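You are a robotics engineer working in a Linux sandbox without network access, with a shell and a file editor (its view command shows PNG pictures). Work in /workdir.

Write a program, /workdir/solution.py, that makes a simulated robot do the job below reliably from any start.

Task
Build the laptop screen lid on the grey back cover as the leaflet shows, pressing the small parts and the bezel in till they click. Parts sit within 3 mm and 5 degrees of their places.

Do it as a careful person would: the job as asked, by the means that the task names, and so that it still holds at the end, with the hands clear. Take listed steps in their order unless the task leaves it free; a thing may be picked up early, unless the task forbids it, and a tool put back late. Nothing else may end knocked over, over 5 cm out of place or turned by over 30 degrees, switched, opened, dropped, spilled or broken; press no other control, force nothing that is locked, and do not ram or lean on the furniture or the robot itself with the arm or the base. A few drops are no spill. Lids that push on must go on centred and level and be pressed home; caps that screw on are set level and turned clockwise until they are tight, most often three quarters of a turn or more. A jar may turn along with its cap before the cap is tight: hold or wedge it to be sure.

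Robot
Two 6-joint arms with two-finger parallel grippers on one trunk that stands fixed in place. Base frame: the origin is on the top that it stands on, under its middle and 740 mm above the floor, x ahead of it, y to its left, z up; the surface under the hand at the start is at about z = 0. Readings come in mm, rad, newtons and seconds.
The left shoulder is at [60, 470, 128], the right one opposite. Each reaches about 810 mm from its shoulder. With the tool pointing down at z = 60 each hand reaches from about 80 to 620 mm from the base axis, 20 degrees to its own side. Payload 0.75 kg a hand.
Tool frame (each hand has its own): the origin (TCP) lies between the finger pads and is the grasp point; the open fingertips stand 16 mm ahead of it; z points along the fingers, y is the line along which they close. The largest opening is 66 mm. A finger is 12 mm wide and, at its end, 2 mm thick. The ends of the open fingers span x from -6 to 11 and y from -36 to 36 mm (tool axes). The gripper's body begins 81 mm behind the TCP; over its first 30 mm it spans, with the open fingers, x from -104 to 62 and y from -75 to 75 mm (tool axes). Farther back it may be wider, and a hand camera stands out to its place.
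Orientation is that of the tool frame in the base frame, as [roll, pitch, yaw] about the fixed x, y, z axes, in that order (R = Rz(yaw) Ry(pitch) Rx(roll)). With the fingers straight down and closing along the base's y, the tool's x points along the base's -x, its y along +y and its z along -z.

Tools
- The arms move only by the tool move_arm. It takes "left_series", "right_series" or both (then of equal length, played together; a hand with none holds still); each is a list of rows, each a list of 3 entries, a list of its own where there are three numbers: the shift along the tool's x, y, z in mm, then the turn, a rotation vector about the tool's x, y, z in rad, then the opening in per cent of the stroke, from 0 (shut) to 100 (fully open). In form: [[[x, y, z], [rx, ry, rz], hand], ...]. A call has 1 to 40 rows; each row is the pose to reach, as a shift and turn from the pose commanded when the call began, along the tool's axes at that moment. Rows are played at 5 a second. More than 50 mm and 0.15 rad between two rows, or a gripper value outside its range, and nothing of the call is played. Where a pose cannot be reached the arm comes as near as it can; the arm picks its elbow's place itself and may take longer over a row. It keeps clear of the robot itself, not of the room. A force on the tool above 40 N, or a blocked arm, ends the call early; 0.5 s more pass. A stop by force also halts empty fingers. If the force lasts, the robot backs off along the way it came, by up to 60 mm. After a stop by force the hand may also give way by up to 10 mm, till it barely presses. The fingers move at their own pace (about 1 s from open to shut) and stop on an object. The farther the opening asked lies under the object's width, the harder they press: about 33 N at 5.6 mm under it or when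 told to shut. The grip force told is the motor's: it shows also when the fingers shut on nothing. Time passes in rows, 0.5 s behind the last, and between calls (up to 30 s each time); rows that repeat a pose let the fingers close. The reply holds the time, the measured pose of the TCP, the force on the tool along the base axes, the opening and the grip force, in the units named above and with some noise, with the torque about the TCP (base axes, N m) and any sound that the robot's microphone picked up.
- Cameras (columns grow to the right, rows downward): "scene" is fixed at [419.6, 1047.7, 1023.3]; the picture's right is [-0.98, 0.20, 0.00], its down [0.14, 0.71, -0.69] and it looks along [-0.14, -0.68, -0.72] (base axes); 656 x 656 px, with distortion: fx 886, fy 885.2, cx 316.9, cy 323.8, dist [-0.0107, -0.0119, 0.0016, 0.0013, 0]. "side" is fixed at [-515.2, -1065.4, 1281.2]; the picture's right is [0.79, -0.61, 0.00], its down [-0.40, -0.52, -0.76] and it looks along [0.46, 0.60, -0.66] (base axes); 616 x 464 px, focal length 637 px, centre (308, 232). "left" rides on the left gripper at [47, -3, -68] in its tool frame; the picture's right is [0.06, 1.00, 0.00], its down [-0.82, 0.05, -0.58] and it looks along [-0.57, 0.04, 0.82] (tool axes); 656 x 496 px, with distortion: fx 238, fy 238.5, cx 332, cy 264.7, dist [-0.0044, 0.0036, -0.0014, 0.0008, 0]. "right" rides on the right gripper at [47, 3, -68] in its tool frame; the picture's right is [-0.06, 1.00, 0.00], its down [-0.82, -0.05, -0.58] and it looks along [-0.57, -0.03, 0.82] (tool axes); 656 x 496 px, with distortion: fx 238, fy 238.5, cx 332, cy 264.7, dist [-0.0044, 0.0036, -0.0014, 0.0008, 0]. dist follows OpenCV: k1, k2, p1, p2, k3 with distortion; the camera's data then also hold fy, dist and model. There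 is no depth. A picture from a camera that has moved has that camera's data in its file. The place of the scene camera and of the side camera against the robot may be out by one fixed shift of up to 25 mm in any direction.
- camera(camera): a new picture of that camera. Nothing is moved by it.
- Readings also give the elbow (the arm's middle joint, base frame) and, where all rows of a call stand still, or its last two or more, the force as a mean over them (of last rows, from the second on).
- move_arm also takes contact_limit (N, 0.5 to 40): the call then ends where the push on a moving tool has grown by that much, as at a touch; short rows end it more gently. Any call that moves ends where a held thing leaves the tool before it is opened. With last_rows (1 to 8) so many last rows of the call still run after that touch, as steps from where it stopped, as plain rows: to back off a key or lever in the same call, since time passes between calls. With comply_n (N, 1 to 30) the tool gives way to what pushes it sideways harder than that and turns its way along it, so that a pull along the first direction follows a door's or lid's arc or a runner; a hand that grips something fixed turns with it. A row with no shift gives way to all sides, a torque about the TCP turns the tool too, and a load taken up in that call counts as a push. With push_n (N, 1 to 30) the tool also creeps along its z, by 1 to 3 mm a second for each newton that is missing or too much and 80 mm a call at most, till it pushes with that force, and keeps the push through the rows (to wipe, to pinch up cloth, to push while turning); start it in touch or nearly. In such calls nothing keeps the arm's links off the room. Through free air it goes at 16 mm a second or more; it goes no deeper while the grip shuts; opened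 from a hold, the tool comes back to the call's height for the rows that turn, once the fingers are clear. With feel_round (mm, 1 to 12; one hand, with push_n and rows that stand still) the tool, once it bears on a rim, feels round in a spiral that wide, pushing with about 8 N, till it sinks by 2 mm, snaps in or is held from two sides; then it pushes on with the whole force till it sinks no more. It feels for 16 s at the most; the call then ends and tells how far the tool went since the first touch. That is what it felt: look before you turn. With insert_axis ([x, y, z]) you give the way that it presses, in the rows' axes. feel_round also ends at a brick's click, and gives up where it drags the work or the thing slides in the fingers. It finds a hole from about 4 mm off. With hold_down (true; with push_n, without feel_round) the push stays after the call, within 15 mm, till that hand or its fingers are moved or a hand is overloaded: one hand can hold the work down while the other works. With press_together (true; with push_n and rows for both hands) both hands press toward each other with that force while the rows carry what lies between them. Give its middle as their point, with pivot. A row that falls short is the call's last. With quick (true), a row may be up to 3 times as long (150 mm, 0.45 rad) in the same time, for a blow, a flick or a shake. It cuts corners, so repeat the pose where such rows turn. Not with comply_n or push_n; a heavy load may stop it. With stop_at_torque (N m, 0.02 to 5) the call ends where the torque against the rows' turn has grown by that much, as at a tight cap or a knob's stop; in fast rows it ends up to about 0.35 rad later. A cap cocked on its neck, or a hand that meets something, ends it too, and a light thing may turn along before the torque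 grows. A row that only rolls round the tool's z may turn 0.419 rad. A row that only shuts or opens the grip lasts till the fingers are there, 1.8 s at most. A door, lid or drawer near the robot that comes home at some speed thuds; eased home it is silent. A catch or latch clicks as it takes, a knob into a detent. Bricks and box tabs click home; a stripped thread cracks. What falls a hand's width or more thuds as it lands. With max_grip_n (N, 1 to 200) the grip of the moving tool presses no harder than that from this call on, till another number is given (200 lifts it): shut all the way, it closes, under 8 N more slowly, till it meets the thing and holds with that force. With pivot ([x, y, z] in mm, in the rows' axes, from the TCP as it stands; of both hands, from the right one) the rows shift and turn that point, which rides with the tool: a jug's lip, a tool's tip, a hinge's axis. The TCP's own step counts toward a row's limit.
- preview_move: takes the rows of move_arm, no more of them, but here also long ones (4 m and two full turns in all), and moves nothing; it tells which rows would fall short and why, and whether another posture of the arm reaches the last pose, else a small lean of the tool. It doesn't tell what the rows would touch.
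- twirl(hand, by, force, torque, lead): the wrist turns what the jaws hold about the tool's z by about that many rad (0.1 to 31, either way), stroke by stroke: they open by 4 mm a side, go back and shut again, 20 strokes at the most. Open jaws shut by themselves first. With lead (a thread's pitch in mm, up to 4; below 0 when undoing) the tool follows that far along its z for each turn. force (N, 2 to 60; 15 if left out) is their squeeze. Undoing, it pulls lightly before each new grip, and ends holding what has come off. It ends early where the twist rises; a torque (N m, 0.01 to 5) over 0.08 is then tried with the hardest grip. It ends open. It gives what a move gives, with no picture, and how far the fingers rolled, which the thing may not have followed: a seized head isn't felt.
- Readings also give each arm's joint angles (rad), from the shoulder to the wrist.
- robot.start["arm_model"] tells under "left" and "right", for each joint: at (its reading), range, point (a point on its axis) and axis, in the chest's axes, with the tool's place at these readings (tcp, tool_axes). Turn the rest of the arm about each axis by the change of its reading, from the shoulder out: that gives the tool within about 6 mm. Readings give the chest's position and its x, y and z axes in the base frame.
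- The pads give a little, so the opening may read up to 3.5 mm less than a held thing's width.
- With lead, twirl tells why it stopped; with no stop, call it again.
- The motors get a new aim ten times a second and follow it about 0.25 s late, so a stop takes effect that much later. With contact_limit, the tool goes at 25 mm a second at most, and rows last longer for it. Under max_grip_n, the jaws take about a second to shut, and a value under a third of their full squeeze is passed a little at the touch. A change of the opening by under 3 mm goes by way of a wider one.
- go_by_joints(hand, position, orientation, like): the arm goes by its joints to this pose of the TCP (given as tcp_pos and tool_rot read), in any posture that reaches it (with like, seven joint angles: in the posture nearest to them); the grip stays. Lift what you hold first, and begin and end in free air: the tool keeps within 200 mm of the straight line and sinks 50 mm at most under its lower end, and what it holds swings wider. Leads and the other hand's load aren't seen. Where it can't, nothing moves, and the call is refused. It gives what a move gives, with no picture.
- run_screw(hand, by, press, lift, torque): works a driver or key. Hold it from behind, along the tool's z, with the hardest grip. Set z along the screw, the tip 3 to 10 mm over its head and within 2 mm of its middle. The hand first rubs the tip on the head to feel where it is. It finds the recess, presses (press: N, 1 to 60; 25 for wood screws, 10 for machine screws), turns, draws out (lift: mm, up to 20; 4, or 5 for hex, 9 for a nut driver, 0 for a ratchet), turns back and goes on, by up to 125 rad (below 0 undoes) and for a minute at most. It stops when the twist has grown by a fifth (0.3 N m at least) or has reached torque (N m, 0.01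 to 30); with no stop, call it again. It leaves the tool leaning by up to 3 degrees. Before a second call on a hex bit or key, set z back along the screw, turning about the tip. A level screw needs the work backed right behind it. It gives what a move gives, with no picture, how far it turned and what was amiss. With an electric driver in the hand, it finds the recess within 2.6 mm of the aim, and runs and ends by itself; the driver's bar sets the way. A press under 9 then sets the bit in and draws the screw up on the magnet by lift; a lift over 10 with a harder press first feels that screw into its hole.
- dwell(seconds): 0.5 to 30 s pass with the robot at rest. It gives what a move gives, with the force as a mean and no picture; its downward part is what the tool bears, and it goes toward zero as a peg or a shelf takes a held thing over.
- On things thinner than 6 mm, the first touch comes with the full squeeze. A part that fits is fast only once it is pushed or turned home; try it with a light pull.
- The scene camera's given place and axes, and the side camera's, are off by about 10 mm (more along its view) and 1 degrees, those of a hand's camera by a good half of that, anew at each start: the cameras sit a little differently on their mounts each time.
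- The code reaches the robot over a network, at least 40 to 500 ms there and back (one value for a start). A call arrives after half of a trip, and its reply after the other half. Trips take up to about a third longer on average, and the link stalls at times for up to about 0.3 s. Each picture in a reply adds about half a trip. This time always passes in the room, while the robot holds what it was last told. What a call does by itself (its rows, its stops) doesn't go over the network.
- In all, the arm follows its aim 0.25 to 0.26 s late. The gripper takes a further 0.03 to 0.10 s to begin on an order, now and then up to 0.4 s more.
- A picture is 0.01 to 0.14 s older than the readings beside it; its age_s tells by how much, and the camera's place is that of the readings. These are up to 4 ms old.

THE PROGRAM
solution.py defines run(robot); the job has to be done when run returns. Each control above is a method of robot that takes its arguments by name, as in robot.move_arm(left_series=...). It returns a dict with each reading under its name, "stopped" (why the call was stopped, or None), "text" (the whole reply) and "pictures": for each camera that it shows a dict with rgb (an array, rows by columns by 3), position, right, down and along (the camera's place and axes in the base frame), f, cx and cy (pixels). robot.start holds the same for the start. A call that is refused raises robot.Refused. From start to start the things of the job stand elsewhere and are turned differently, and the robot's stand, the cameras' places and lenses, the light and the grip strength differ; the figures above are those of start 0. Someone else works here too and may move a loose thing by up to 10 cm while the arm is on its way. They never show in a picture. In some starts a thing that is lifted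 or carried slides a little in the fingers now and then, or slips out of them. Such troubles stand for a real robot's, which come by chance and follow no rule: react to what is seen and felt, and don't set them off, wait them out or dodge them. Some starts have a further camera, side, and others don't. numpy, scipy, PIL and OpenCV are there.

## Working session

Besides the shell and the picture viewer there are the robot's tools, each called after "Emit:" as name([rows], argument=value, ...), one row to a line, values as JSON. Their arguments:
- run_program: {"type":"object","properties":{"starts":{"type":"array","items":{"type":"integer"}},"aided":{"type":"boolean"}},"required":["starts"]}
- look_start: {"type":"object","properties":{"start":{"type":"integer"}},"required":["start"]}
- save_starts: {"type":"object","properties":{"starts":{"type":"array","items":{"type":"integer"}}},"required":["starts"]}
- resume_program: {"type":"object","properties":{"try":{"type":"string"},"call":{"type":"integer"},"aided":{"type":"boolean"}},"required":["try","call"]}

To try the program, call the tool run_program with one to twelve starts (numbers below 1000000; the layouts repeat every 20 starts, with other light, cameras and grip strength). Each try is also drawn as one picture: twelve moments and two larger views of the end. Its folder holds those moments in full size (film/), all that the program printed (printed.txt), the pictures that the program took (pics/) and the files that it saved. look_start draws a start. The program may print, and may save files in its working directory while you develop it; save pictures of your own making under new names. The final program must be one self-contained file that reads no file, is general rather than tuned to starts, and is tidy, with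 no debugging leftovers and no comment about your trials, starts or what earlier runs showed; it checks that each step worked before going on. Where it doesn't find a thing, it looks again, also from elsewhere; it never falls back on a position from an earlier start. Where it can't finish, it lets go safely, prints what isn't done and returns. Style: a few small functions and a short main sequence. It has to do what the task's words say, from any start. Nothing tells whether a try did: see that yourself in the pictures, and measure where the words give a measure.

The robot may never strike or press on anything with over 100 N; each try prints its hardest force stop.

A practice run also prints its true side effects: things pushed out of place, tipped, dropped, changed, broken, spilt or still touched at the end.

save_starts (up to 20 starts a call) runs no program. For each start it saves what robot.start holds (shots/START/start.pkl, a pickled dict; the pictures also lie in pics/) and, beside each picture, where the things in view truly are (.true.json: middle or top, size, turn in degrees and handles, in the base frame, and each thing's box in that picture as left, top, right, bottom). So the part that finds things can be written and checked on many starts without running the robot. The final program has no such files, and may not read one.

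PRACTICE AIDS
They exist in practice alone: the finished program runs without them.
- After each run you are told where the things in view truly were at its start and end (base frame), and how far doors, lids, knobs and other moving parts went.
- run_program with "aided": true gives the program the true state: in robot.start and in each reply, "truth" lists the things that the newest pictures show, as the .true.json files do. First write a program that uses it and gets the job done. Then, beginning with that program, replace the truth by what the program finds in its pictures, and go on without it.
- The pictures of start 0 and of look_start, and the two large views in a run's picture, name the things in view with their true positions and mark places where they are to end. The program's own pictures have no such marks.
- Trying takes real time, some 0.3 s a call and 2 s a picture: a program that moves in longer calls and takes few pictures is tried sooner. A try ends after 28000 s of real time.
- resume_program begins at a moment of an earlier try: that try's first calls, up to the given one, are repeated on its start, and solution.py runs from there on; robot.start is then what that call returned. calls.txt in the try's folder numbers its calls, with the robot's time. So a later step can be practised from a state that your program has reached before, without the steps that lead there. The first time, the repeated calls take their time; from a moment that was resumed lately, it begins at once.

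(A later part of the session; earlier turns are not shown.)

```bash
cd /workdir && cat src/00_head.py src/10_geometry.py src/25_view.py src/30_fit.py
```

```text
"""Builds the laptop screen lid on the grey back cover, in the order of the leaflet.

Everything is measured with the hand cameras, by laying box models of the things on the edges in the
pictures. Lengths are in mm, angles in rad and poses are 4 x 4 matrices. Each thing has its own frame
with z = 0 at its underside, turned as it lies in the finished lid: x away from the robot, y to the left.
"""
import collections
import functools
import itertools

import cv2
import numpy as np
from scipy.spatial.distance import cdist
from scipy.spatial.transform import Rotation
# ---------------------------------------------------------------- geometry

inv = np.linalg.inv
norm = np.linalg.norm
rad = np.radians
UP = np.array([0., 0., 1.])


def rot(vector):
    return cv2.Rodrigues(np.array(vector, float))[0]


def rot_vector(matrix):
    return Rotation.from_matrix(matrix[:3, :3]).as_rotvec()


def rot_x(angle):
    return rot([angle, 0, 0])


def rot_y(angle):
    return rot([0, angle, 0])


def rot_z(angle):
    return rot([0, 0, angle])


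def pose(place=(0, 0, 0), turn=None):
    result = np.eye(4)
    result[:3, 3] = place
    if turn is not None:
        result[:3, :3] = turn
    return result


def flat(x, y, z, yaw=0.):
    return pose((x, y, z), rot_z(yaw))


def carry(frame, points):
    return np.asarray(points, float) @ frame[:3, :3].T + frame[:3, 3]


def nudge(step, pivot):
    """The motion that turns by step[3:] about the pivot and shifts by step[:3]."""
    turn = rot(step[3:])
    return pose(pivot + step[:3] - turn @ pivot, turn)


def difference(goal, now):
    """The step that nudges the pose now, about its own origin, to the goal."""
    return np.r_[goal[:3, 3] - now[:3, 3], rot_vector(goal[:3, :3] @ now[:3, :3].T)]


def yaw_of(frame):
    return np.arctan2(frame[1, 0] - frame[0, 1], frame[0, 0] + frame[1, 1])


def tilt_of(frame):
    return np.arccos(np.clip(frame[2, 2], -1, 1))


def wrap(angle, period=2 * np.pi):
    return (angle + period / 2) % period - period / 2


def spread_of(across, up, tilt, yaw):
    """The covariance of a pose that may be off by so much."""
    return np.diag(np.square([across, across, up, tilt, tilt, yaw]))
# ---------------------------------------------------------------- pictures

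class View:
    """A picture, the pose of its camera and a mask of the pixels that the fingers leave free."""

    def __init__(self, picture, camera):
        self.rgb, self.camera = picture['rgb'], camera
        self.focal = np.array([picture['f'], picture.get('fy', picture['f'])], float)
        self.centre = np.array([picture['cx'], picture['cy']], float)
        self.distortion = np.array(picture.get('dist', np.zeros(5)), float)
        self.smooth = cv2.GaussianBlur(self.rgb.astype('f4'), (0, 0), .7)
        self.grain = 1.2 * np.median(norm(self.smooth[::5, 2::4] - self.smooth[::5, :-2:4], axis=2))
        self.free = np.zeros(self.rgb.shape[:2], 'u1')
        self.free[3:-3, 3:-3] = 1

    def project(self, points):
        seen = (points - self.camera[:3, 3]) @ self.camera[:3, :3]
        x, y = (np.clip(seen[..., axis] / np.maximum(seen[..., 2], 1e-3), -4, 4) for axis in (0, 1))
        k1, k2, p1, p2, k3 = self.distortion
        r = np.minimum(x * x + y * y, 4)
        bulge = 1 + r * (k1 + r * (k2 + r * k3)) + 2 * (p1 * y + p2 * x)
        return np.stack([x * bulge + p2 * r, y * bulge + p1 * r], -1) * self.focal + self.centre

    def rays(self, pixels):
        if not len(pixels):
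            return np.zeros((0, 3))
        plain = cv2.undistortPoints(((pixels - self.centre) / self.focal)[:, None], np.eye(3), self.distortion)
        return np.c_[plain[:, 0], np.ones(len(plain))] @ self.camera[:3, :3].T

    def shows(self, points):
        pixels = np.clip(self.project(points).round().astype(int), 0, np.array(self.free.shape[::-1]) - 1)
        return self.free[pixels[..., 1], pixels[..., 0]] > 0

    def edge_normals(self, points, along):
        """Where edge points show, the direction across the edge there and the pixels to the next point."""
        pixels = self.project(points)
        tangents = self.project(points + along) - pixels
        lengths = norm(tangents, axis=1) + 1e-9
        return pixels, np.c_[tangents[:, 1], -tangents[:, 0]] / lengths[:, None], lengths

    def edge_slopes(self, points, normals):
        """How many pixels each point moves across its edge for a mm along the three axes."""
        seen = (points - self.camera[:3, 3]) @ self.camera[:3, :3]
        slopes = np.c_[normals, -(normals * seen[:, :2]).sum(1) / seen[:, 2]] * (self.focal[0] / seen[:, 2:])
        return slopes @ self.camera[:3, :3].T
# ---------------------------------------------------------------- fitting box models to pictures

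class Shape:
    """A rigid thing made of boxes (x0, x1, y0, y1, z0, z1, colour), with points along their edges.

    The boxes in rounded stand for round parts: they hide things but have no edges. The rings
    (x, y, z, radius) are round holes in top faces.
    """

    def __init__(self, boxes, spacing=1., rounded=(), rings=()):
        every = list(boxes) + list(rounded)
        self.low = np.array([[min(b[0:2]), min(b[2:4]), min(b[4:6])] for b in every], 'f4')
        self.high = np.array([[max(b[0:2]), max(b[2:4]), max(b[4:6])] for b in every], 'f4')
        self.colours = np.array([b[6] for b in every], float)
        self.size = (self.high.max(0) - self.low.min(0)).astype(float)
        edges = []
        for low, high in zip(self.low[:len(boxes)], self.high):
            for side in itertools.product((-1, 0, 1), repeat=3):
                if side.count(0) == 1:
                    along = np.array(side) == 0
                    count = int(((high - low) @ along - 1) / spacing)
                    middle = (low + high + (high - low) * side) / 2
                    edges.append([(middle + (k - (count - 1) / 2) * spacing * along, along * spacing, side)
                                  for k in range(count)])
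        for (*centre, radius), quarter in itertools.product(rings, range(4)):
            turns = [rot_z(np.pi / 2 * (quarter + k / 3)) for k in range(3)]
            edges.append([(centre + turn[:, 0] * radius, turn[:, 1] * radius / 2, UP) for turn in turns])
        self.points, self.along, self.sides = np.array(sum(edges, []), float).transpose(1, 0, 2)
        self.edge_numbers = np.repeat(np.arange(len(edges)), [len(edge) for edge in edges])

    def cast(self, eye, rays):
        """For rays in the shape's frame: the distance to the first box, its index and its face's axis."""
        scale = 1 / np.where(abs(rays) < 1e-9, 1e-9, rays).astype('f4')
        enter, leave = [], []
        for axis in range(3):
            a = np.outer(scale[:, axis], self.low[:, axis] - np.float32(eye[axis]))
            b = np.outer(scale[:, axis], self.high[:, axis] - np.float32(eye[axis]))
            enter.append(np.minimum(a, b))
            leave.append(np.maximum(a, b))
        near = np.maximum.reduce(enter)
        near[(near > np.minimum.reduce(leave)) | (near < 0)] = np.inf
        every, box = np.arange(len(rays)), near.argmin(1)
        return near[every, box], box, np.argmax([e[every, box] for e in enter], 0)

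    def distances(self, points):
        beyond = np.maximum(np.maximum(self.low - points[:, None], points[:, None] - self.high), 0)
        return np.sqrt((beyond * beyond).sum(2).min(1))


def trace(bodies, eye, rays):
    """What each ray meets among the (shape, pose) bodies: distance, colour (-1: nothing), face axis."""
    distance, colour, face = np.full(len(rays), np.inf), np.full((len(rays), 3), -1.), np.full(len(rays), 2)
    for shape, frame in bodies:
        far, box, axis = shape.cast(carry(inv(frame), eye), rays @ frame[:3, :3])
        nearer = far < distance
        distance[nearer], colour[nearer], face[nearer] = far[nearer], shape.colours[box[nearer]], axis[nearer]
    return distance, colour, face


Edges = collections.namedtuple('Edges', 'points along colour_steps weights numbers')


def visible_edges(view, bodies, others=()):
    """The edge points of the bodies that should show in the view, among the other bodies."""
    eye = view.camera[:3, 3]
    parts = []
    for index, (shape, frame) in enumerate(bodies):
        facing = ((carry(inv(frame), eye) - shape.points) * shape.sides > 0).any(1)
        parts.append((carry(frame, shape.points[facing]), shape.along[facing] @ frame[:3, :3].T,
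                      shape.edge_numbers[facing] * len(bodies) + index, abs(shape.sides[facing]).sum(1) == 1))
    points, along, numbers, ring = map(np.concatenate, zip(*parts))
    scene = list(bodies) + list(others)
    keep = view.shows(points)
    keep[keep] = trace(scene, eye, points[keep] - eye)[0] > .997
    points, along, numbers, ring = points[keep], along[keep], numbers[keep], ring[keep]
    pixels, normals, lengths = view.edge_normals(points, along)
    _, before, face_before = trace(scene, eye, view.rays(pixels - 1.2 * normals))
    _, after, face_after = trace(scene, eye, view.rays(pixels + 1.2 * normals))
    unlike = (before != after).any(1) | ring
    step = after * np.where(face_after == 2, 1, .7)[:, None] - before * np.where(face_before == 2, 1, .7)[:, None]
    step[~unlike | (before[:, 0] < 0) | (after[:, 0] < 0) | (norm(step, axis=1) < 40)] = 0
    weights = np.minimum(lengths / 3, 1) * np.where(unlike, 1, .4)
    keep = unlike | (face_before != face_after)
    return Edges(points[keep], along[keep], step[keep], weights[keep], numbers[keep])


def edge_candidates(view, pixels, normals, steps, reach):
    """The strongest edges across each point, within reach pixels: their offsets and strengths (0 to 1)."""
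    offsets = np.arange(-reach - 1.5, reach + 1.6, .5)
    where = (pixels[:, None] + offsets[None, :, None] * normals[:, None]).astype('f4')
    profile = cv2.remap(view.smooth, where, None, cv2.INTER_LINEAR)
    free = cv2.remap(view.free, where, None, cv2.INTER_NEAREST)
    change = profile[:, 4:] - profile[:, :-4]
    size = norm(change, axis=2)
    agrees = np.einsum('nsc,nc->ns', change, steps) >= .2 * size * norm(steps, axis=1)[:, None]
    a, b, c = size[:, :-2], size[:, 1:-1], size[:, 2:]
    contrast = np.maximum(b - view.grain, 0) / (profile[:, 3:-3].mean(2) + 25)
    strength = contrast ** 2 / (contrast ** 2 + .01) * ((b > a) & (b >= c) & agrees[:, 1:-1]) * free[:, 3:-3]
    exact = offsets[3:-3] + np.clip(.25 * (a - c) / np.minimum(a - 2 * b + c, -1e-6), -.5, .5)
    best = np.argsort(-strength, 1)[:, :5]
    return np.take_along_axis(exact, best, 1), np.take_along_axis(strength, best, 1)


Fit = collections.namedtuple('Fit', 'motion score support spread')


def fit_edges(view, edges_after, pivot, spread, reaches, step):
    """The motion, from step on, that lays a model's edges, as edges_after(motion) gives them, on the picture's.

    A spread is the covariance of a motion (3 shifts, 3 turns about the pivot). The score is the share
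    of the edge points that were found, the support their number.
    """
    prior = inv(spread)
    for reach in reaches:
        motion = nudge(step, pivot)
        edges = edges_after(motion)
        if len(edges.points) < 6:
            return Fit(np.eye(4), 0., 0., spread)
        pixels, normals, _ = view.edge_normals(edges.points, edges.along)
        offsets, strengths = edge_candidates(view, pixels, normals, edges.colour_steps, reach)
        at_rest = carry(inv(motion), edges.points)
        for blur in np.geomspace(reach / 2, max(reach / 7, .55), 8):
            points = carry(nudge(step, pivot), at_rest)
            misses = offsets - ((view.project(points) - pixels) * normals).sum(1)[:, None]
            likely = strengths * np.exp(-.5 * (misses / blur) ** 2)
            total = likely.sum(1) + 1e-12
            trust = edges.weights * total / (total + .1)
            # The points of one edge share its error, so a long edge counts for little more than a short one.
            trust /= (1 + np.bincount(edges.numbers, trust)[edges.numbers] / (10 * blur ** 2)) * (blur ** 2 + .5)
            slopes = view.edge_slopes(points, normals)
            jacobian = np.c_[slopes, np.cross(points - pivot - step[:3], slopes)]
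            information = jacobian.T @ (jacobian * trust[:, None]) + prior
            pull = jacobian.T @ (trust * (likely * misses).sum(1) / total) - prior @ step
            change = np.linalg.solve(information, pull)
            step = np.r_[step[:3] + change[:3], rot_vector(rot(change[3:]) @ rot(step[3:]))]
    support = edges.weights @ (strengths * np.exp(-.5 * (misses / .8) ** 2)).max(1)
    return Fit(nudge(step, pivot), support / edges.weights.sum(), support, inv(information))


def best_fit(view, edges_after, pivot, spread, tries=1, reaches=(12, 6, 3)):
    """The best of several fits: the first half start anywhere in the spread, the others near the best so far."""
    dice = np.random.default_rng(0)
    best = fit_edges(view, edges_after, pivot, spread, reaches, np.zeros(6))
    for number in range(1, tries):
        step = np.linalg.cholesky(spread) @ dice.normal(size=6)
        if number > tries / 2:
            step = step / 2 + difference(best.motion @ pose(pivot), pose(pivot))
        fit = fit_edges(view, edges_after, pivot, spread, reaches, step)
        if fit.score > best.score + .01 and fit.support > best.support * .7:
            best = fit
    return best


def fit_bodies(view, bodies, others, pivot, spread, tries=1, reaches=(12, 6, 3)):
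    """The common motion of the (shape, pose) bodies that lays them on the picture."""
    def edges_after(motion):
        return visible_edges(view, [(shape, motion @ frame) for shape, frame in bodies], others)
    return best_fit(view, edges_after, pivot, spread, tries, reaches)
```

```bash
cd /workdir && cat src/35_things.py src/40_kinematics.py src/42_room.py
```

```text
# ---------------------------------------------------------------- the things of the job

BEIGE, GREY, FOIL, FOAM, MAT = (180, 175, 170), (80, 80, 92), (170, 170, 175), (45, 45, 50), (75, 110, 145)
BLACK, GLASS, SILVER, CREAM = (35, 35, 38), (20, 20, 24), (160, 160, 165), (190, 185, 170)
COPPER, GOLD, RED, PINK = (205, 125, 60), (170, 135, 50), (175, 45, 45), (205, 85, 125)
GREEN, BLUE, WHITE = (35, 95, 65), (30, 80, 150), (205, 205, 210)
STEEL = (-2, -2, -2)  # mirrors its surroundings, so it may show in any colour
FLOOR = 9.  # the inside of the cover, above the table
BOTH = (1, -1)

# length, width, height and the seats (x, y, z) on the cover
SMALL_PARTS = {
    'aerial': (36, 9, 6, [(91.2, 85.3, FLOOR), (91.2, -85.3, FLOOR)]),
    'microphone': (16, 9, 6, [(91.2, 46.1, FLOOR)]),
    'webcam': (54, 9, 6, [(91.2, 0, FLOOR)]),
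    'catch': (12, 9, 6, [(91.2, -46.1, FLOOR)]),
    'clip': (18, 12, 7, [(-88.6, 55, FLOOR), (-88.6, -55, FLOOR)]),
    'cap': (30, 13, 8, [(-109, 112.2, FLOOR + 2.5), (-109, -112.2, FLOOR + 2.5)]),
    'bumper': (16, 7, 8, [(90, 126, FLOOR + 3), (90, -126, FLOOR + 3)]),
}


def nest_boxes():
    boxes = [(-113.2, 113.2, -155.7, 155.7, .7, 5.7, BEIGE)]
    for s in BOTH:
        boxes += [(s * 104.7, s * 109.5, -65.2, 65.2, 5.7, 9.5, BEIGE),
                  (-46.3, 46.3, s * 147.2, s * 151.9, 5.7, 9.5, BEIGE)]
    return boxes


def cover_boxes():
    def raised(x0, x1, y0, y1, height, colour=GREY):
        return x0, x1, y0, y1, FLOOR, FLOOR + height, colour
    boxes = [(-102.5, 102.5, -145, 145, 5.7, FLOOR, GREY), raised(-50, 60, -85, 85, .2, FOIL),
             raised(99.5, 102.5, -145, 145, 2), raised(-102.5, -99.5, -104, 104, 2)]
    for s in BOTH:
        boxes += [raised(x, x + 12, s * 91, s * 102, 1.2, COPPER) for x in (-30, 30)]
        boxes += [raised(x, x + 24.8, s * 107.6, s * 128.4, 1.2, FOAM) for x in (-67.3, 47.7)]
        boxes += [raised(-89.9, -87.3, s * y - 1.3, s * y + 1.3, 5, GOLD) for y in (100.2, 124.2)]
        boxes += [raised(-102.5, 102.5, s * 142, s * 145, 2), raised(-102.5, -99.5, s * 120, s * 145, 2),
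                  raised(82.8, 84.8, s * 105, s * 119, 5.2), raised(-76.4, -77.8, s * 71, s * 85, 5.2),
                  raised(30, 54, s * 134.6, s * 137, 5.2)]
    for length, width, _, seats in SMALL_PARTS.values():
        a, b = width / 2 + 1.35, length / 2 + 1.35
        for (x, y, z), s in itertools.product(seats, BOTH):
            if z == FLOOR:
                boxes += [raised(x + s * a, x + s * (a + .7), y - b + 1, y + b - 1, 1.9),
                          raised(x - a + 1, x + a - 1, y + s * b, y + s * (b + .7), 1.9)]
    return boxes


def hinge_shape(s):
    """The left (s = 1) or right hinge, with its origin between the two holes."""
    return Shape([(-7.9, 7.9, -s * 19.8, s * 27.8, 0, 1.7, STEEL), (-18, -7.9, -6, 6, 0, 1, STEEL),
                  (-36, -23, -11, 11, 0, .8, STEEL), (7.9, 105.5, s * 24, s * 27.8, 0, 5.2, STEEL)], 1.5,
                 rounded=[(-25, -16, -13, 13, .5, 8.5, STEEL)], rings=[(0, 12, 1.7, 2.4), (0, -12, 1.7, 2.4)])


def panel_shape():
    return Shape([(-79, 79, -134, 134, 0, 2.9, SILVER), (-69.3, 76.3, -131, 131, 2.9, 3, GLASS),
                  (-79, -69.3, -110.5, 110.5, 2.9, 3, CREAM)]
                 + [(-9, 15, s * 84.5, s * 86.1, 3, 22, BLUE) for s in BOTH], 2.5)


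def bezel_shape():
    boxes = [(-102.5, -69.8, -145, 145, 8.4, 9, BLACK), (75.8, 102.5, -117.7, 117.7, 8.4, 9, BLACK)]
    for s in BOTH:
        boxes += [(-69.8, 75.8, s * 128.8, s * 145, 8.4, 9, BLACK), (75.8, 102.5, s * 134.3, s * 145, 8.4, 9, BLACK),
                  (75.8, 86.1, s * 117.7, s * 134.3, 8.4, 9, BLACK), (93.8, 102.5, s * 117.7, s * 134.3, 8.4, 9, BLACK),
                  (s * 101, s * 102.5, -145, 145, 2.8, 8.4, BLACK), (-102.5, 102.5, s * 143.5, s * 145, 2.8, 8.4, BLACK)]
    return Shape(boxes, 2.5)


def small_shape(kind, colour, top=None):
    length, width, height, _ = SMALL_PARTS[kind]
    a, b = width / 2, length / 2
    boxes = [(-a, a, -b, b, 0, height, colour)]
    return Shape(boxes + ([(1 - a, a - 1, 1 - b, b - 1, height, height + .05, top)] if top else []))


SHAPES = {
    'nest': Shape(nest_boxes() + cover_boxes(), 3.5), 'cover': Shape(cover_boxes(), 3),
    'left hinge': hinge_shape(1), 'right hinge': hinge_shape(-1),
    'panel': panel_shape(), 'bezel': bezel_shape(), 'aerial': small_shape('aerial', BLACK, COPPER),
    'microphone': small_shape('microphone', PINK), 'webcam': small_shape('webcam', GREEN),
    'catch': small_shape('catch', GOLD), 'clip': small_shape('clip', WHITE), 'cap': small_shape('cap', BLACK),
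    'bumper': small_shape('bumper', RED), 'table': Shape([(-80, 800, -800, 1000, -20, 0, STEEL)], 500),
}
# ---------------------------------------------------------------- the arm's build and its calibration

SIDES = {'left': 1, 'right': -1}
UPPER_ARM, ELBOW_OFFSET, FOREARM, HAND = np.hypot(59.55, 300), np.arctan2(59.55, 300), 300., 199.75
LOWEST = np.array([-2.9, -1.7, .47, -1.5, .25, -2.97])
HIGHEST = np.array([2.9, 1.17, 2.95, 1.5, 2.14, 2.97])
# The tips' frame in the tool's: between the fingertips, z up the fingers, the camera on the side of -x.
TIPS = pose((2, 0, 16), np.diag([-1., 1., -1.]))
# Straight edges in a finger's outline, and convex pieces that cover it (tool frame, y from its pad).
FINGER_EDGES = np.array([[(15.9, 21.5, -29.4), (7.1, .9, 16.5)], [(7.1, -.2, 16.5), (-3.05, -.2, 16.4)],
                         [(-3.05, -.2, 16.4), (-27.4, 6.5, -49.8)], [(6.75, 4.95, -33.5), (8.7, 5.9, -43.5)],
                         [(11.2, 6.1, -45.5), (16.8, 6.7, -51.4)], [(9.9, 7.15, -54.85), (16.5, 7.15, -54.8)]])
FINGER_PIECES = [
    [(7.6, -.4, 16.7), (7.6, 1.4, 16.7), (-3.6, -.4, 16.7), (19.5, 28, -44), (19, 5, -44), (-30, 6, -56), (-30, 28, -56)],
    [(x, y, z) for y in (6, 22.5) for x, z in ((18, -39), (25, -48), (27.5, -53), (26, -59), (20, -62), (-25, -62))],
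    [(x, y, z) for y in (5, 22.5) for x in (21, -25) for z in (-58, -72)]]


def joint_frames(shoulder, joints):
    """The axes of the six joints, a point on each, and the pose of the tool."""
    waist = rot_z(joints[0])
    forearm = waist @ rot_y(joints[1] + joints[2])
    wrist = forearm @ rot_z(joints[3])
    hand = wrist @ rot_y(joints[4]) @ rot_z(joints[5])
    elbow_at = shoulder + UPPER_ARM * (waist @ rot_y(joints[1] + ELBOW_OFFSET))[:, 2]
    wrist_at = elbow_at + FOREARM * forearm[:, 2]
    axes = np.array([UP, waist[:, 1], waist[:, 1], forearm[:, 2], wrist[:, 1], hand[:, 2]])
    return axes, np.array([shoulder, shoulder, elbow_at] + [wrist_at] * 3), pose(wrist_at + HAND * hand[:, 2], hand)


def tool_pose(shoulder, joints):
    return joint_frames(shoulder, joints)[2]


def joint_angles(shoulder, tool):
    """The joint angles for a pose of the tool; beyond its reach the arm is stretched toward it."""
    wrist = tool[:3, 3] - HAND * tool[:3, 2] - shoulder
    far = np.clip(norm(wrist), 10, UPPER_ARM + FOREARM - .01)
    waist, slope = np.arctan2(wrist[1], wrist[0]), np.arctan2(np.hypot(*wrist[:2]), wrist[2])
    upper = slope - np.arccos((UPPER_ARM ** 2 + far ** 2 - FOREARM ** 2) / (2 * UPPER_ARM * far)) - ELBOW_OFFSET
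    fore = slope + np.arccos((FOREARM ** 2 + far ** 2 - UPPER_ARM ** 2) / (2 * FOREARM * far))
    hand = rot_y(-fore) @ rot_z(-waist) @ tool[:3, :3]
    return np.array([waist, upper, fore - upper, np.arctan2(hand[1, 2], hand[0, 2]),
                     np.arccos(np.clip(hand[2, 2], -1, 1)), np.arctan2(hand[2, 1], -hand[2, 0])])


def joint_effects(shoulder, joints, point):
    """How a point that rides on the hand shifts, and the hand turns, with each joint (6 x 6)."""
    axes, places, _ = joint_frames(shoulder, joints)
    return np.vstack([np.cross(axes, point - places).T, axes.T])


def finger_edges(opening, motion):
    ends = np.vstack([((FINGER_EDGES + [0, opening / 2, 0]) * [1, s, 1])[:, ::s] for s in BOTH])
    spans = ends[:, 1] - ends[:, 0]
    points = (ends[:, :1] + np.linspace(.1, .9, 16)[:, None] * spans[:, None]).reshape(-1, 3)
    return Edges(carry(motion, points), np.repeat(spans / 20, 16, 0) @ motion[:3, :3].T, -np.ones(points.shape),
                 np.ones(len(points)), np.repeat(np.arange(len(ends)), 16))


def find_mount(pictures, told, opening):
    """The camera's pose in the tips' frame, from the fingers' outline in the mean of some pictures."""
    view = View({**pictures[0], 'rgb': np.mean([p['rgb'] for p in pictures], 0)}, told)
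    fit = best_fit(view, lambda motion: finger_edges(opening, motion), told[:3, 3], spread_of(8, 8, .012, .012),
                   120, (30, 15, 8, 4))
    return inv(fit.motion @ TIPS) @ told


class Calibration:
    """Where the fingertips truly are at given readings: the joints, the base and the hand are each a little off."""

    LIKELY = np.array([.025, .012, .015, .05, .05, .05, 15, 15, 4, 2, 2, 1.5, .012, .012, .012])

    def __init__(self, shoulder):
        self.shoulder, self.errors, self.samples = shoulder, np.zeros(15), []

    def hand(self):
        return TIPS @ pose(self.errors[9:12], rot(self.errors[12:]))

    def tips(self, joints):
        return tool_pose(self.shoulder + self.errors[6:9], joints + self.errors[:6]) @ self.hand()

    def joints(self, tips):
        return joint_angles(self.shoulder + self.errors[6:9], tips @ inv(self.hand())) - self.errors[:6]

    def effects(self, joints, point):
        return joint_effects(self.shoulder + self.errors[6:9], joints + self.errors[:6], point)

    def learn(self, joints, tips, spread):
        """Takes in a pose of the tips, seen with that covariance, and fits the errors anew."""
        play = self.effects(joints, tips[:3, 3]) * [.003, .001, .0015, .005, .004, .003]
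        spread = spread + play @ play.T + np.diag(np.square([.4, .4, .4, .002, .002, .002]))
        self.samples = [s for s in self.samples if norm(s[0] - joints) > .1] + [(joints, tips, inv(spread))]
        for _ in range(4 if len(self.samples) < 12 else 1):
            information, pull = np.diag(self.LIKELY ** -2), -self.errors * self.LIKELY ** -2
            for angles, seen, weight in self.samples:
                model = self.tips(angles)
                miss = difference(seen, model)
                slopes = np.hstack([self.effects(angles, model[:3, 3]), np.eye(6, 3), np.kron(np.eye(2), model[:3, :3])])
                weighted = slopes.T @ weight / np.sqrt(1 + miss @ weight @ miss / 12)
                information, pull = information + weighted @ slopes, pull + weighted @ miss
            self.errors = self.errors + np.linalg.solve(information, pull)
# ---------------------------------------------------------------- the room that the robot takes up

def rod(start, end, radius):
    """Balls (x, y, z, radius) along a line."""
    count = int(norm(np.subtract(end, start)) / radius) + 2
    return np.c_[np.linspace(start, end, count), np.full(count, radius)]


def carry_balls(frame, balls):
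    return np.c_[carry(frame, balls[:, :3]), balls[:, 3]]


@functools.lru_cache(None)
def finger_balls(opening):
    """Balls that fill the fingers, in the tips' frame."""
    balls = []
    for z, s in itertools.product((.9, 3, 6, 10, 15, 22, 31, 43), BOTH):
        radius = .75 + .16 * z
        balls += [(x, s * (opening / 2 + .1 * z + radius), z, radius)
                  for x in np.linspace(radius - 5 - .2 * z, 5 + .37 * z - radius, 5)]
    return np.array(balls)


HAND_BALLS = np.vstack([rod((x, -58, 114), (x, 58, 114), 20) for x in (-18, 18)] + [
    rod((2, -40, 68), (2, 40, 68), 24), rod((-52, 0, 98), (-45, 0, 125), 25), rod((45, 0, 124), (82, 0, 124), 28),
    rod((45, 0, 142), (70, 0, 142), 26), rod((0, 0, 160), (0, 0, 216), 45)])
MAST_BALLS = np.vstack([rod((0, 0, 0), (0, 0, 65), 50), rod((0, 0, 90), (-220, 0, 520), 25)])


def link_balls(shoulder, joints):
    """Balls that fill the forearm and the upper arm."""
    places = joint_frames(shoulder, joints)[1]
    return np.vstack([rod((places[1] + places[2]) / 2, places[2], 42), rod(places[2], places[3], 36)])


def base_balls(shoulder):
    foot = shoulder * [1, 1, 0]
    rim = [[*(foot + rot_z(angle) @ [95, 0, 0]), 25] for angle in np.arange(0, 6.28, .26)]
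    return np.vstack([rod(foot, shoulder - 20 * UP, 75), rod(foot, foot - [150, 0, 0], 68), rim])


def gap_to_bodies(balls, bodies):
    """The least distance from the balls to the (shape, pose) bodies."""
    return min([(shape.distances(carry(inv(frame), balls[:, :3])) - balls[:, 3]).min() for shape, frame in bodies],
               default=np.inf)


def gap_to_balls(balls, others):
    return (cdist(balls[:, :3], others[:, :3]) - balls[:, 3:] - others[:, 3]).min()
```

```bash
cd /workdir && cat src/45_arm.py src/50_search.py dev/debug.py dev/S.py dev/R.py dev/build.sh dev/v.py dev/o.sh
```

```text
# ---------------------------------------------------------------- driving the soft arms

WIDEST = 66.
STIFFNESS = np.array([78, 135, 190, 70, 54, 30]) * 1e3  # N mm a rad
JOINT_CHOICES = [np.array(choice) for choice in itertools.product((False, True), repeat=6) if any(choice)]


class Trouble(Exception):
    """A step did not work as it should."""


class Arm:
    """One arm. Poses are those of its fingertips, as the calibration and the last look tell them."""

    def __init__(self, robot, side):
        self.robot, self.side = robot, side
        self.shoulder = np.add(robot.start['chest position'], robot.start['arm_model'][side]['point'][1]).round()
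        self.calibration = Calibration(self.shoulder)
        self.local = np.zeros(6)  # what the last look found beyond the calibration
        self.bias = np.zeros(6)  # what the joints' aims need beyond their known sag
        self.opening, self.clicks = WIDEST, 0
        self.read(robot.start)
        self.commanded = self.tool
        picture = robot.start['pictures'][side]
        axes = Rotation.from_matrix(np.array([picture['right'], picture['down'], picture['along']]).T).as_matrix()
        self.mount = inv(self.tool @ TIPS) @ pose(picture['position'], axes)

    def read(self, reply):
        turn = Rotation.from_euler('xyz', reply[self.side + '_tool_rot']).as_matrix()
        self.tool = pose(reply[self.side + '_tcp_pos'], turn)
        self.joints = joint_angles(self.shoulder, self.tool)
        self.width, self.reply = reply[self.side + '_width'], reply
        self.clicks += reply['text'].count('click')

    def tips(self, joints=None):
        model = self.calibration.tips(self.joints if joints is None else joints)
        return nudge(self.local, model[:3, 3]) @ model

    def joints_for(self, tips):
        return self.calibration.joints(nudge(-self.local, tips[:3, 3]) @ tips)

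    def reaches(self, tips, margin=0.):
        joints = self.joints_for(tips)
        return bool(np.all((joints > LOWEST + margin) & (joints < HIGHEST - margin)))

    def correct(self, tips):
        """Takes this as the true pose of the tips, till they travel elsewhere."""
        self.local = difference(tips, self.calibration.tips(self.joints))

    def snapshot(self):
        return self.robot.camera(camera=self.side)['pictures'][self.side]

    def view(self, picture=None, joints=None):
        view = View(picture or self.snapshot(), self.tips(joints) @ self.mount)
        tool = view.camera @ inv(TIPS @ self.mount)
        for piece, s in itertools.product(FINGER_PIECES, BOTH):
            corners = view.project(carry(tool, np.add(piece, [0, self.width / 2, 0]) * [1, s, 1]))
            cv2.fillConvexPoly(view.free, cv2.convexHull(corners.round().astype('i4')), 0)
        view.free = cv2.erode(view.free, np.ones((5, 5), 'u1'))
        return view

    def aim(self, joints, heading=0.):
        """The command that leaves the joints at these angles when they come there with that heading."""
        forearm = np.sin(joints[1] + joints[2])
        lever = np.sin(joints[1] + ELBOW_OFFSET) + forearm / 2
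        sag = np.array([0, 17 * lever, 11 * forearm, 0, 0, 0])
        friction = np.array([5, 5 + 6 * max(lever, 0), 7, 3.5, 3.5, 5])
        return joints + self.bias + (friction * heading - sag) / 1e3

    def play(self, aims, **options):
        """Sends the joints' aims as rows, with more rows between those that lie too far apart."""
        poses = [self.commanded]
        for aim in aims:
            last, step = poses[-1], difference(tool_pose(self.shoulder, aim), poses[-1])
            count = int(max(norm(step[:3]) / 48, norm(step[3:]) / .145)) + 1
            poses += [nudge(step * (k + 1) / count, last[:3, 3]) @ last for k in range(count)]
        for first in range(1, len(poses), 40):
            batch = poses[first:first + 40]
            steps = [inv(self.commanded) @ goal for goal in batch]
            rows = [[s[:3, 3].tolist(), rot_vector(s).tolist(), 100 * self.opening / WIDEST] for s in steps]
            self.read(self.robot.move_arm(**{self.side + '_series': rows}, **options))
            self.commanded = batch[-1]
            if self.reply['stopped'] or 'out of reach' in self.reply['text']:
                self.commanded = self.tool
                raise Trouble(f'the {self.side} arm was stopped: {self.reply["stopped"] or "out of reach"}')

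    def resync(self):
        """Makes the commanded pose a known one. The hand has to be in free air."""
        goal = tool_pose(self.shoulder, self.aim(self.joints))
        self.read(self.robot.go_by_joints(
            hand=self.side, position=goal[:3, 3].tolist(), like=list(self.reply[self.side + '_joint angles']),
            orientation=Rotation.from_matrix(goal[:3, :3]).as_euler('xyz').tolist()))
        self.commanded, self.bias = goal, np.zeros(6)

    def follow(self, path, pace=1.):
        """Moves through a list of joint angles, starting and stopping softly."""
        path = np.array([self.joints] + list(path))
        tools = [tool_pose(self.shoulder, joints) for joints in path]
        steps = [difference(b, a) for a, b in zip(tools, tools[1:])]
        marks = np.cumsum([0] + [max(norm(s[:3]) / 45, norm(s[3:]) / .14, 1e-6) / pace for s in steps])
        count = int(marks[-1]) + 4
        speeds = np.minimum(np.minimum(np.arange(count) + 1, np.arange(count)[::-1] * .8 + .4) / 2.4, 1)
        stops = np.cumsum(speeds) / speeds.sum() * marks[-1]
        rows = np.array([np.interp(np.r_[0, stops], marks, joint) for joint in path.T]).T
        aims, heading = [], np.zeros(6)
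        for before, joints in zip(rows, rows[1:]):
            heading = np.clip(heading + (joints - before) / .002, -1, 1)
            aims.append(self.aim(joints, heading))
        self.play(aims + [aims[-1], self.aim(path[-1])])

    def line(self, start, goal):
        """Joint angles along the straight way between two poses of the tips."""
        step = difference(goal, start)
        count = int(norm(step[:3]) / 15) + 1
        return [self.joints_for(nudge(step * (k + 1) / count, start[:3, 3]) @ start) for k in range(count)]

    def glide(self, goal, pace=.5):
        self.follow(self.line(self.tips(), goal), pace)

    def settle(self, goal, tolerance, at=np.eye(4), tries=10):
        """Nudges the arm till the frame at, which rides on the tips, is within the tolerances of the goal.

        Each joint that is moved stops a little off, so as few and as short levers are moved as will do.
        """
        for _ in range(tries):
            now = self.tips() @ at
            miss = difference(goal, now) / tolerance
            if abs(miss).max() < 1:
                return True
            effects = self.calibration.effects(self.joints, now[:3, 3]) / np.array(tolerance)[:, None]
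            options = []
            for choice in JOINT_CHOICES:
                step = np.zeros(6)
                step[choice] = np.linalg.lstsq(effects[:, choice], miss, rcond=None)[0]
                options.append((norm(miss - effects @ step) ** 2 + norm(effects[:, choice] * .001) ** 2, tuple(step)))
            step = np.array(min(options)[1])
            wanted = self.joints + step
            self.play([self.aim(wanted, np.sign(step))] * 2 + [self.aim(wanted)])
            self.bias += np.clip(.25 * (wanted - self.joints), -.004, .004)
        return abs(difference(goal, self.tips() @ at) / tolerance).max() < 1

    def raised(self, tips, height):
        """The pose from which the tips come down on that one when only the shoulder sinks."""
        joints = self.joints_for(tips)
        return self.tips(joints - np.eye(6)[1] * height / norm(tips[:2, 3] - self.shoulder[:2]))

    def press(self, depth, force):
        """Lets the shoulder sink by depth and then bears down with about that force."""
        tips = self.tips()[:3, 3]
        effects = self.calibration.effects(self.joints, tips)
        shoulder = np.eye(6)[1]
        sunk = [self.aim(self.joints + shoulder * share * depth / -effects[2, 1], shoulder) for share in (.3, .7, 1)]
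        self.play(sunk + [sunk[-1] - share * force * effects[2] / STIFFNESS for share in (.2, .5, 1, 1)])

    def relax(self):
        self.play([self.aim(self.joints)] * 2)

    def grip(self, opening):
        self.opening = float(np.clip(opening, 0, WIDEST))
        still = [[[0, 0, 0], [0, 0, 0], 100 * self.opening / WIDEST]] * 2
        self.read(self.robot.move_arm(**{self.side + '_series': still}))
        if self.reply['stopped']:
            self.commanded = self.tool
# ---------------------------------------------------------------- searching pictures for things

class TopView:
    """A view as from straight above: rows run along x and columns along y, scale mm apart, at one height."""

    def __init__(self, view, height, scale):
        eye, ray = view.camera[:3, 3], view.rays(view.centre[None] * [1, .65])[0]
        above = max(eye[2] - height, 40)
        half = min(1.15 * above, 400)
        self.scale, self.corner = scale, np.r_[eye[:2] + ray[:2] * above / max(-ray[2], .3) - half, height]
        cells = np.indices((int(2 * half / scale),) * 2).transpose(1, 2, 0)
        pixels = view.project(self.places(cells)).astype('f4')
        blurred = cv2.GaussianBlur(view.smooth, (0, 0), .35 * scale * view.focal[0] / above)
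        self.rgb = cv2.remap(blurred, pixels, None, cv2.INTER_LINEAR, borderMode=cv2.BORDER_REPLICATE)
        self.free = cv2.erode(cv2.remap(view.free, pixels, None, cv2.INTER_NEAREST), np.ones((3, 3), 'u1'))

    def places(self, cells):
        return self.corner + np.asarray(cells) @ np.eye(2, 3) * self.scale

    def edge_field(self):
        """Complex numbers whose size tells how clear an edge is, and whose angle is twice its normal's."""
        slopes = cv2.Sobel(self.rgb, -1, 0, 1) + 1j * cv2.Sobel(self.rgb, -1, 1, 0)
        field = np.square(slopes / (self.rgb.mean(2, keepdims=True) + 25)).sum(2)
        return field / (abs(field) + .35) * self.free


@functools.lru_cache(None)
def outline(kind, scale):
    """The edges that a thing shows from straight above."""
    blank = {'rgb': np.zeros((400, 400, 3)), 'f': 5000 / scale, 'cx': 200, 'cy': 200}
    return visible_edges(View(blank, pose((0, 0, 5000), rot_x(np.pi))), [(SHAPES[kind], np.eye(4))])


def match_outline(view, kind, height, yaws):
    """The best (score, pose) matches of a thing's outline in the view, if its underside is at that height."""
    scale = 1.3 if 'hinge' in kind else 4.
    edges = outline(kind, scale)
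    level = np.median(edges.points[:, 2])
    top = TopView(view, height + level, scale)
    field, half = top.edge_field(), int(norm(edges.points, axis=1).max() / scale) + 3
    best, best_yaw = np.zeros(field.shape, 'f4'), np.zeros(field.shape)
    for yaw in yaws:
        cells = (edges.points @ rot_z(yaw).T / scale + half).round().astype(int)
        stencil = np.zeros((2 * half + 1,) * 2, 'c8')
        np.add.at(stencil, (cells[:, 0], cells[:, 1]),
                  -np.exp(2j * (yaw + np.arctan2(edges.along[:, 1], edges.along[:, 0]))) / len(cells))
        layers = (field.real, stencil.real), (field.imag, stencil.imag), (-.25 * top.free.astype('f4'), abs(stencil))
        score = sum(cv2.filter2D(layer, -1, weights, borderType=cv2.BORDER_CONSTANT) for layer, weights in layers)
        best_yaw[score > best] = yaw
        best = np.maximum(best, score)
    peaks = np.argwhere((best == cv2.dilate(best, np.ones((9, 9)))) & (best > .05))
    return sorted(((best[tuple(cell)], flat(*top.places(cell)[:2], height, best_yaw[tuple(cell)])) for cell in peaks),
                  key=lambda match: -match[0])[:3]
# ================================================================ development only
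import pickle, time, traceback, os, sys, builtins
np.set_printoptions(suppress=True, precision=1, linewidth=200)
DBG = type('D', (), dict(out=None, calls=0, t=0., pic=0, truth={}, n=0, t0=time.time(), log=[]))
def say(*a):
    if DBG.out is None: DBG.out = open('out.txt', 'w')
    builtins.print(f'[{DBG.calls} {DBG.t:.0f}s]', *a, file=DBG.out, flush=True)
def print(*a):
    builtins.print(*a); say('PRINT', *a)
def show(d): return np.array2string(np.r_[d[:3], np.degrees(d[3:])], precision=1)
def showp(T): return show(np.r_[T[:3, 3], Rotation.from_matrix(T[:3, :3]).as_euler('xyz')])
class Logged:
    def __init__(s, r):
        s.r = r; s.start = r.start; s.Refused = r.Refused; s.note(r.start)
    def note(s, o):
        if o.get('truth'):
            for n in {t['name'] for t in o['truth']}:
                new = [t for t in o['truth'] if t['name'] == n]
                DBG.truth[n] = new + [t for t in DBG.truth.get(n, []) if all(norm(np.subtract(t['centre'], u['centre'])) > 3 for u in new)]
            DBG.last = o['truth']
    def __getattr__(s, name):
        def call(**kw):
            o = getattr(s.r, name)(**kw); DBG.calls += 1; DBG.t = o.get('t', DBG.t); s.note(o)
            if name == 'camera': DBG.pic = DBG.calls; o['pictures'][kw['camera']]['n'] = DBG.calls
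            extra = [l for l in o['text'].split('\n') if l and not l.startswith(('t:', 'left_', 'right_', 'chest ', 'left joints allow', 'right joints allow', 'stops so far'))]
            if extra and name != 'camera': say('  TEXT', ' | '.join(extra)[:400])
            return o
        return call
_view_init = View.__init__
def _vi(self, picture, camera): _view_init(self, picture, camera); self.n = picture.get('n', 0)
View.__init__ = _vi
def keep(label, view, bodies, **more):
    names = {id(s): k for k, s in SHAPES.items()}
    with open('fits.pkl', 'ab') as f:
        pickle.dump(dict(label=label, n=view.n, camera=view.camera.copy(), free=cv2.imencode('.png', view.free)[1], bodies=[(names.get(id(s)), T) for s, T in bodies], **more), f)
import glob,pickle,json,sys,time,os
for _f in sorted(glob.glob('/workdir/src/*.py')): exec(compile(open(_f).read(),_f,'exec'))
sys.path.insert(0,'/workdir/dev')
from mont import mont
np.set_printoptions(suppress=True,precision=1,linewidth=200)
def show(d): return np.array2string(np.r_[d[:3], np.degrees(d[3:])], precision=1)
def showp(T): return show(np.r_[T[:3, 3], Rotation.from_matrix(T[:3, :3]).as_euler('xyz')])
def wr(n,im): cv2.imwrite(f'/workdir/view/{n}.png',np.ascontiguousarray(im[:,:,::-1]))
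def rundir(r): return glob.glob(f'/workdir/runs/{r}')[0]
def picture(run,n):
    cams=[int(l.split()[0]) for l in open(rundir(run)+'/calls.txt') if l.strip().endswith('camera')]
    fs=sorted((f for f in glob.glob(f'{rundir(run)}/pics/*.png') if not os.path.basename(f).startswith('000')),key=lambda f:int(os.path.basename(f).split('_')[0]))
    assert len(fs)<=len(cams),(len(fs),len(cams))
    f=fs[cams.index(n)]; p=json.load(open(f[:-4]+'.json')); p['rgb']=cv2.imread(f)[:,:,::-1].copy(); return p
def fits(run):
    out=[];f=open(rundir(run)+'/fits.pkl','rb')
    while True:
        try: out.append(pickle.load(f))
        except EOFError: return out
def view_of(run,e):
    v=View(picture(run,e['n']),e['camera']); v.free=cv2.imdecode(e['free'],0); v.n=e['n']; return v
def bodies_of(e): return [(SHAPES[k],T) for k,T in e['bodies'] if k in SHAPES]
def overlay(v,bodies,others=(),k=2,im=None,col=(0,255,0)):
    P,D,W,w,_=visible_edges(v,bodies,others)
    if im is None: im=cv2.resize(v.rgb,None,fx=k,fy=k,interpolation=cv2.INTER_CUBIC)
    if not len(P): return im
    u,n,_=v.edge_normals(P,D)
    o,st=edge_candidates(v,u,n,W,3);j=(st*np.exp(-o*o/4)).argmax(1)
    for i,a in enumerate(u):
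        p=(a*k+(k-1)/2); good=st[i,j[i]]*np.exp(-.5*(o[i,j[i]]/1.2)**2)>.3
        if 0<=p[0]<im.shape[1]-1 and 0<=p[1]<im.shape[0]-1: im[int(round(p[1])),int(round(p[0]))]=col if good else (255,0,0)
    return im
def bright(im,g=.7): return (255*(im/255.)**g).astype('u1')
from S import *
TRUE = {'aerial': 'copper aerial', 'microphone': 'pink microphone', 'webcam': 'green webcam board', 'catch': 'gold lid catch', 'clip': 'white wire clip', 'cap': 'hinge cap', 'bumper': 'red bumper',
        'left hinge': 'left lid hinge', 'right hinge': 'right lid hinge', 'panel': 'new display panel', 'bezel': 'new black bezel', 'cover': 'grey back cover'}
def tpose(kind, t):
    T = flat(*t['centre'][:2], 0, rad(t['yaw'] + 90))
    if 'hinge' in kind: T = T @ pose((-35, -4 if 'left' in kind else 4, 0))
    if kind in ('panel', 'bezel'): T[2, 3] = t['centre'][2] - t['size'][2] / 2
    return T
class Rec:
    def __init__(s,k):
        s.run=f'01[23]_start{k}';r=pickle.load(open(rundir(s.run)+'/rec.pkl','rb'));s.start=r['start']
        s.start['pictures']={side:json.load(open(rundir(s.run)+f'/pics/000_{side}.json')) for side in SIDES}
        s.shots=[(tag,side,{**picture(s.run,n),'n':n},q) for tag,side,n,q,_ in r['shots']];s.truth={}
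        for kind,name in TRUE.items():
            L=s.truth[kind]=[]
            for t in r['truth']+sum([x[4] for x in r['shots']],[]):
                if t['name']==name and all(norm(tpose(kind,t)-T)>4 for T in L): L.append(tpose(kind,t))
        s.arms={side:Arm(s,side) for side in SIDES};f=f'/workdir/dev/cache/m{k}.pkl'
        if not os.path.exists(f): pickle.dump({side:find_mount([p for t,sd,p,q in s.shots if sd==side and t=='survey'],TIPS@A.mount,66) for side,A in s.arms.items()},open(f,'wb'))
        for side,m in pickle.load(open(f,'rb')).items(): s.arms[side].mount=m
    def views(s,tag='survey',side=None):
        out=[]
        for t,sd,p,q in s.shots:
            if tag in (t,None) and side in (sd,None): v=s.arms[sd].view(p,q);v.n=p['n'];out.append(v)
        return out
#!/bin/bash
# usage: build.sh [extra dev files]; joins src/*.py and the extras into solution.py
cd /workdir; python3 - "$@" <<'PY'
import sys,glob
parts=[open(f).read().strip('\n') for f in sorted(glob.glob('src/*.py'))+sys.argv[1:]]
s='\n\n\n'.join(parts)+'\n';compile(s,'solution.py','exec');open('solution.py','w').write(s);print(s.count('\n'),'lines')
PY
"usage: v.py run cols scale crop(x0,y0,x1,y1|-) n n ... (negative n: no overlay)"
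from S import *
run,cols,k,crop=sys.argv[1],int(sys.argv[2]),float(sys.argv[3]),sys.argv[4];F=fits(run);ims=[];names=[]
for n in map(int,sys.argv[5:]):
    im=bright(cv2.resize(picture(run,abs(n))['rgb'],None,fx=k,fy=k,interpolation=cv2.INTER_CUBIC));es=[e for e in F if e['n']==n]
    for e in es:
        b=bodies_of(e)
        if b: im=overlay(view_of(run,e),b,sum([bodies_of(o) for o in es if o['label']!=e['label']],[]),k,im,(0,255,255) if e['label']=='fix' else (0,255,0))
    if crop!='-': c=[int(int(a)*k) for a in crop.split(',')];im=im[c[1]:c[3],c[0]:c[2]]
    ims.append(im);names.append(f'{abs(n)} '+','.join(e['label'] for e in es))
wr('v',mont(ims,cols,None,names))
#!/bin/bash
sed -E "s/(left|right) joints allow a turn about the tool's z of: \[[^]]*\]( \| )?//g; s/stops so far: [0-9]+, the hardest at [0-9]+ N( \| )?//; s/\(the readings are from after the stop\); the commanded pose is now the measured one//" "$1" | grep -vE 'TEXT *$'
```

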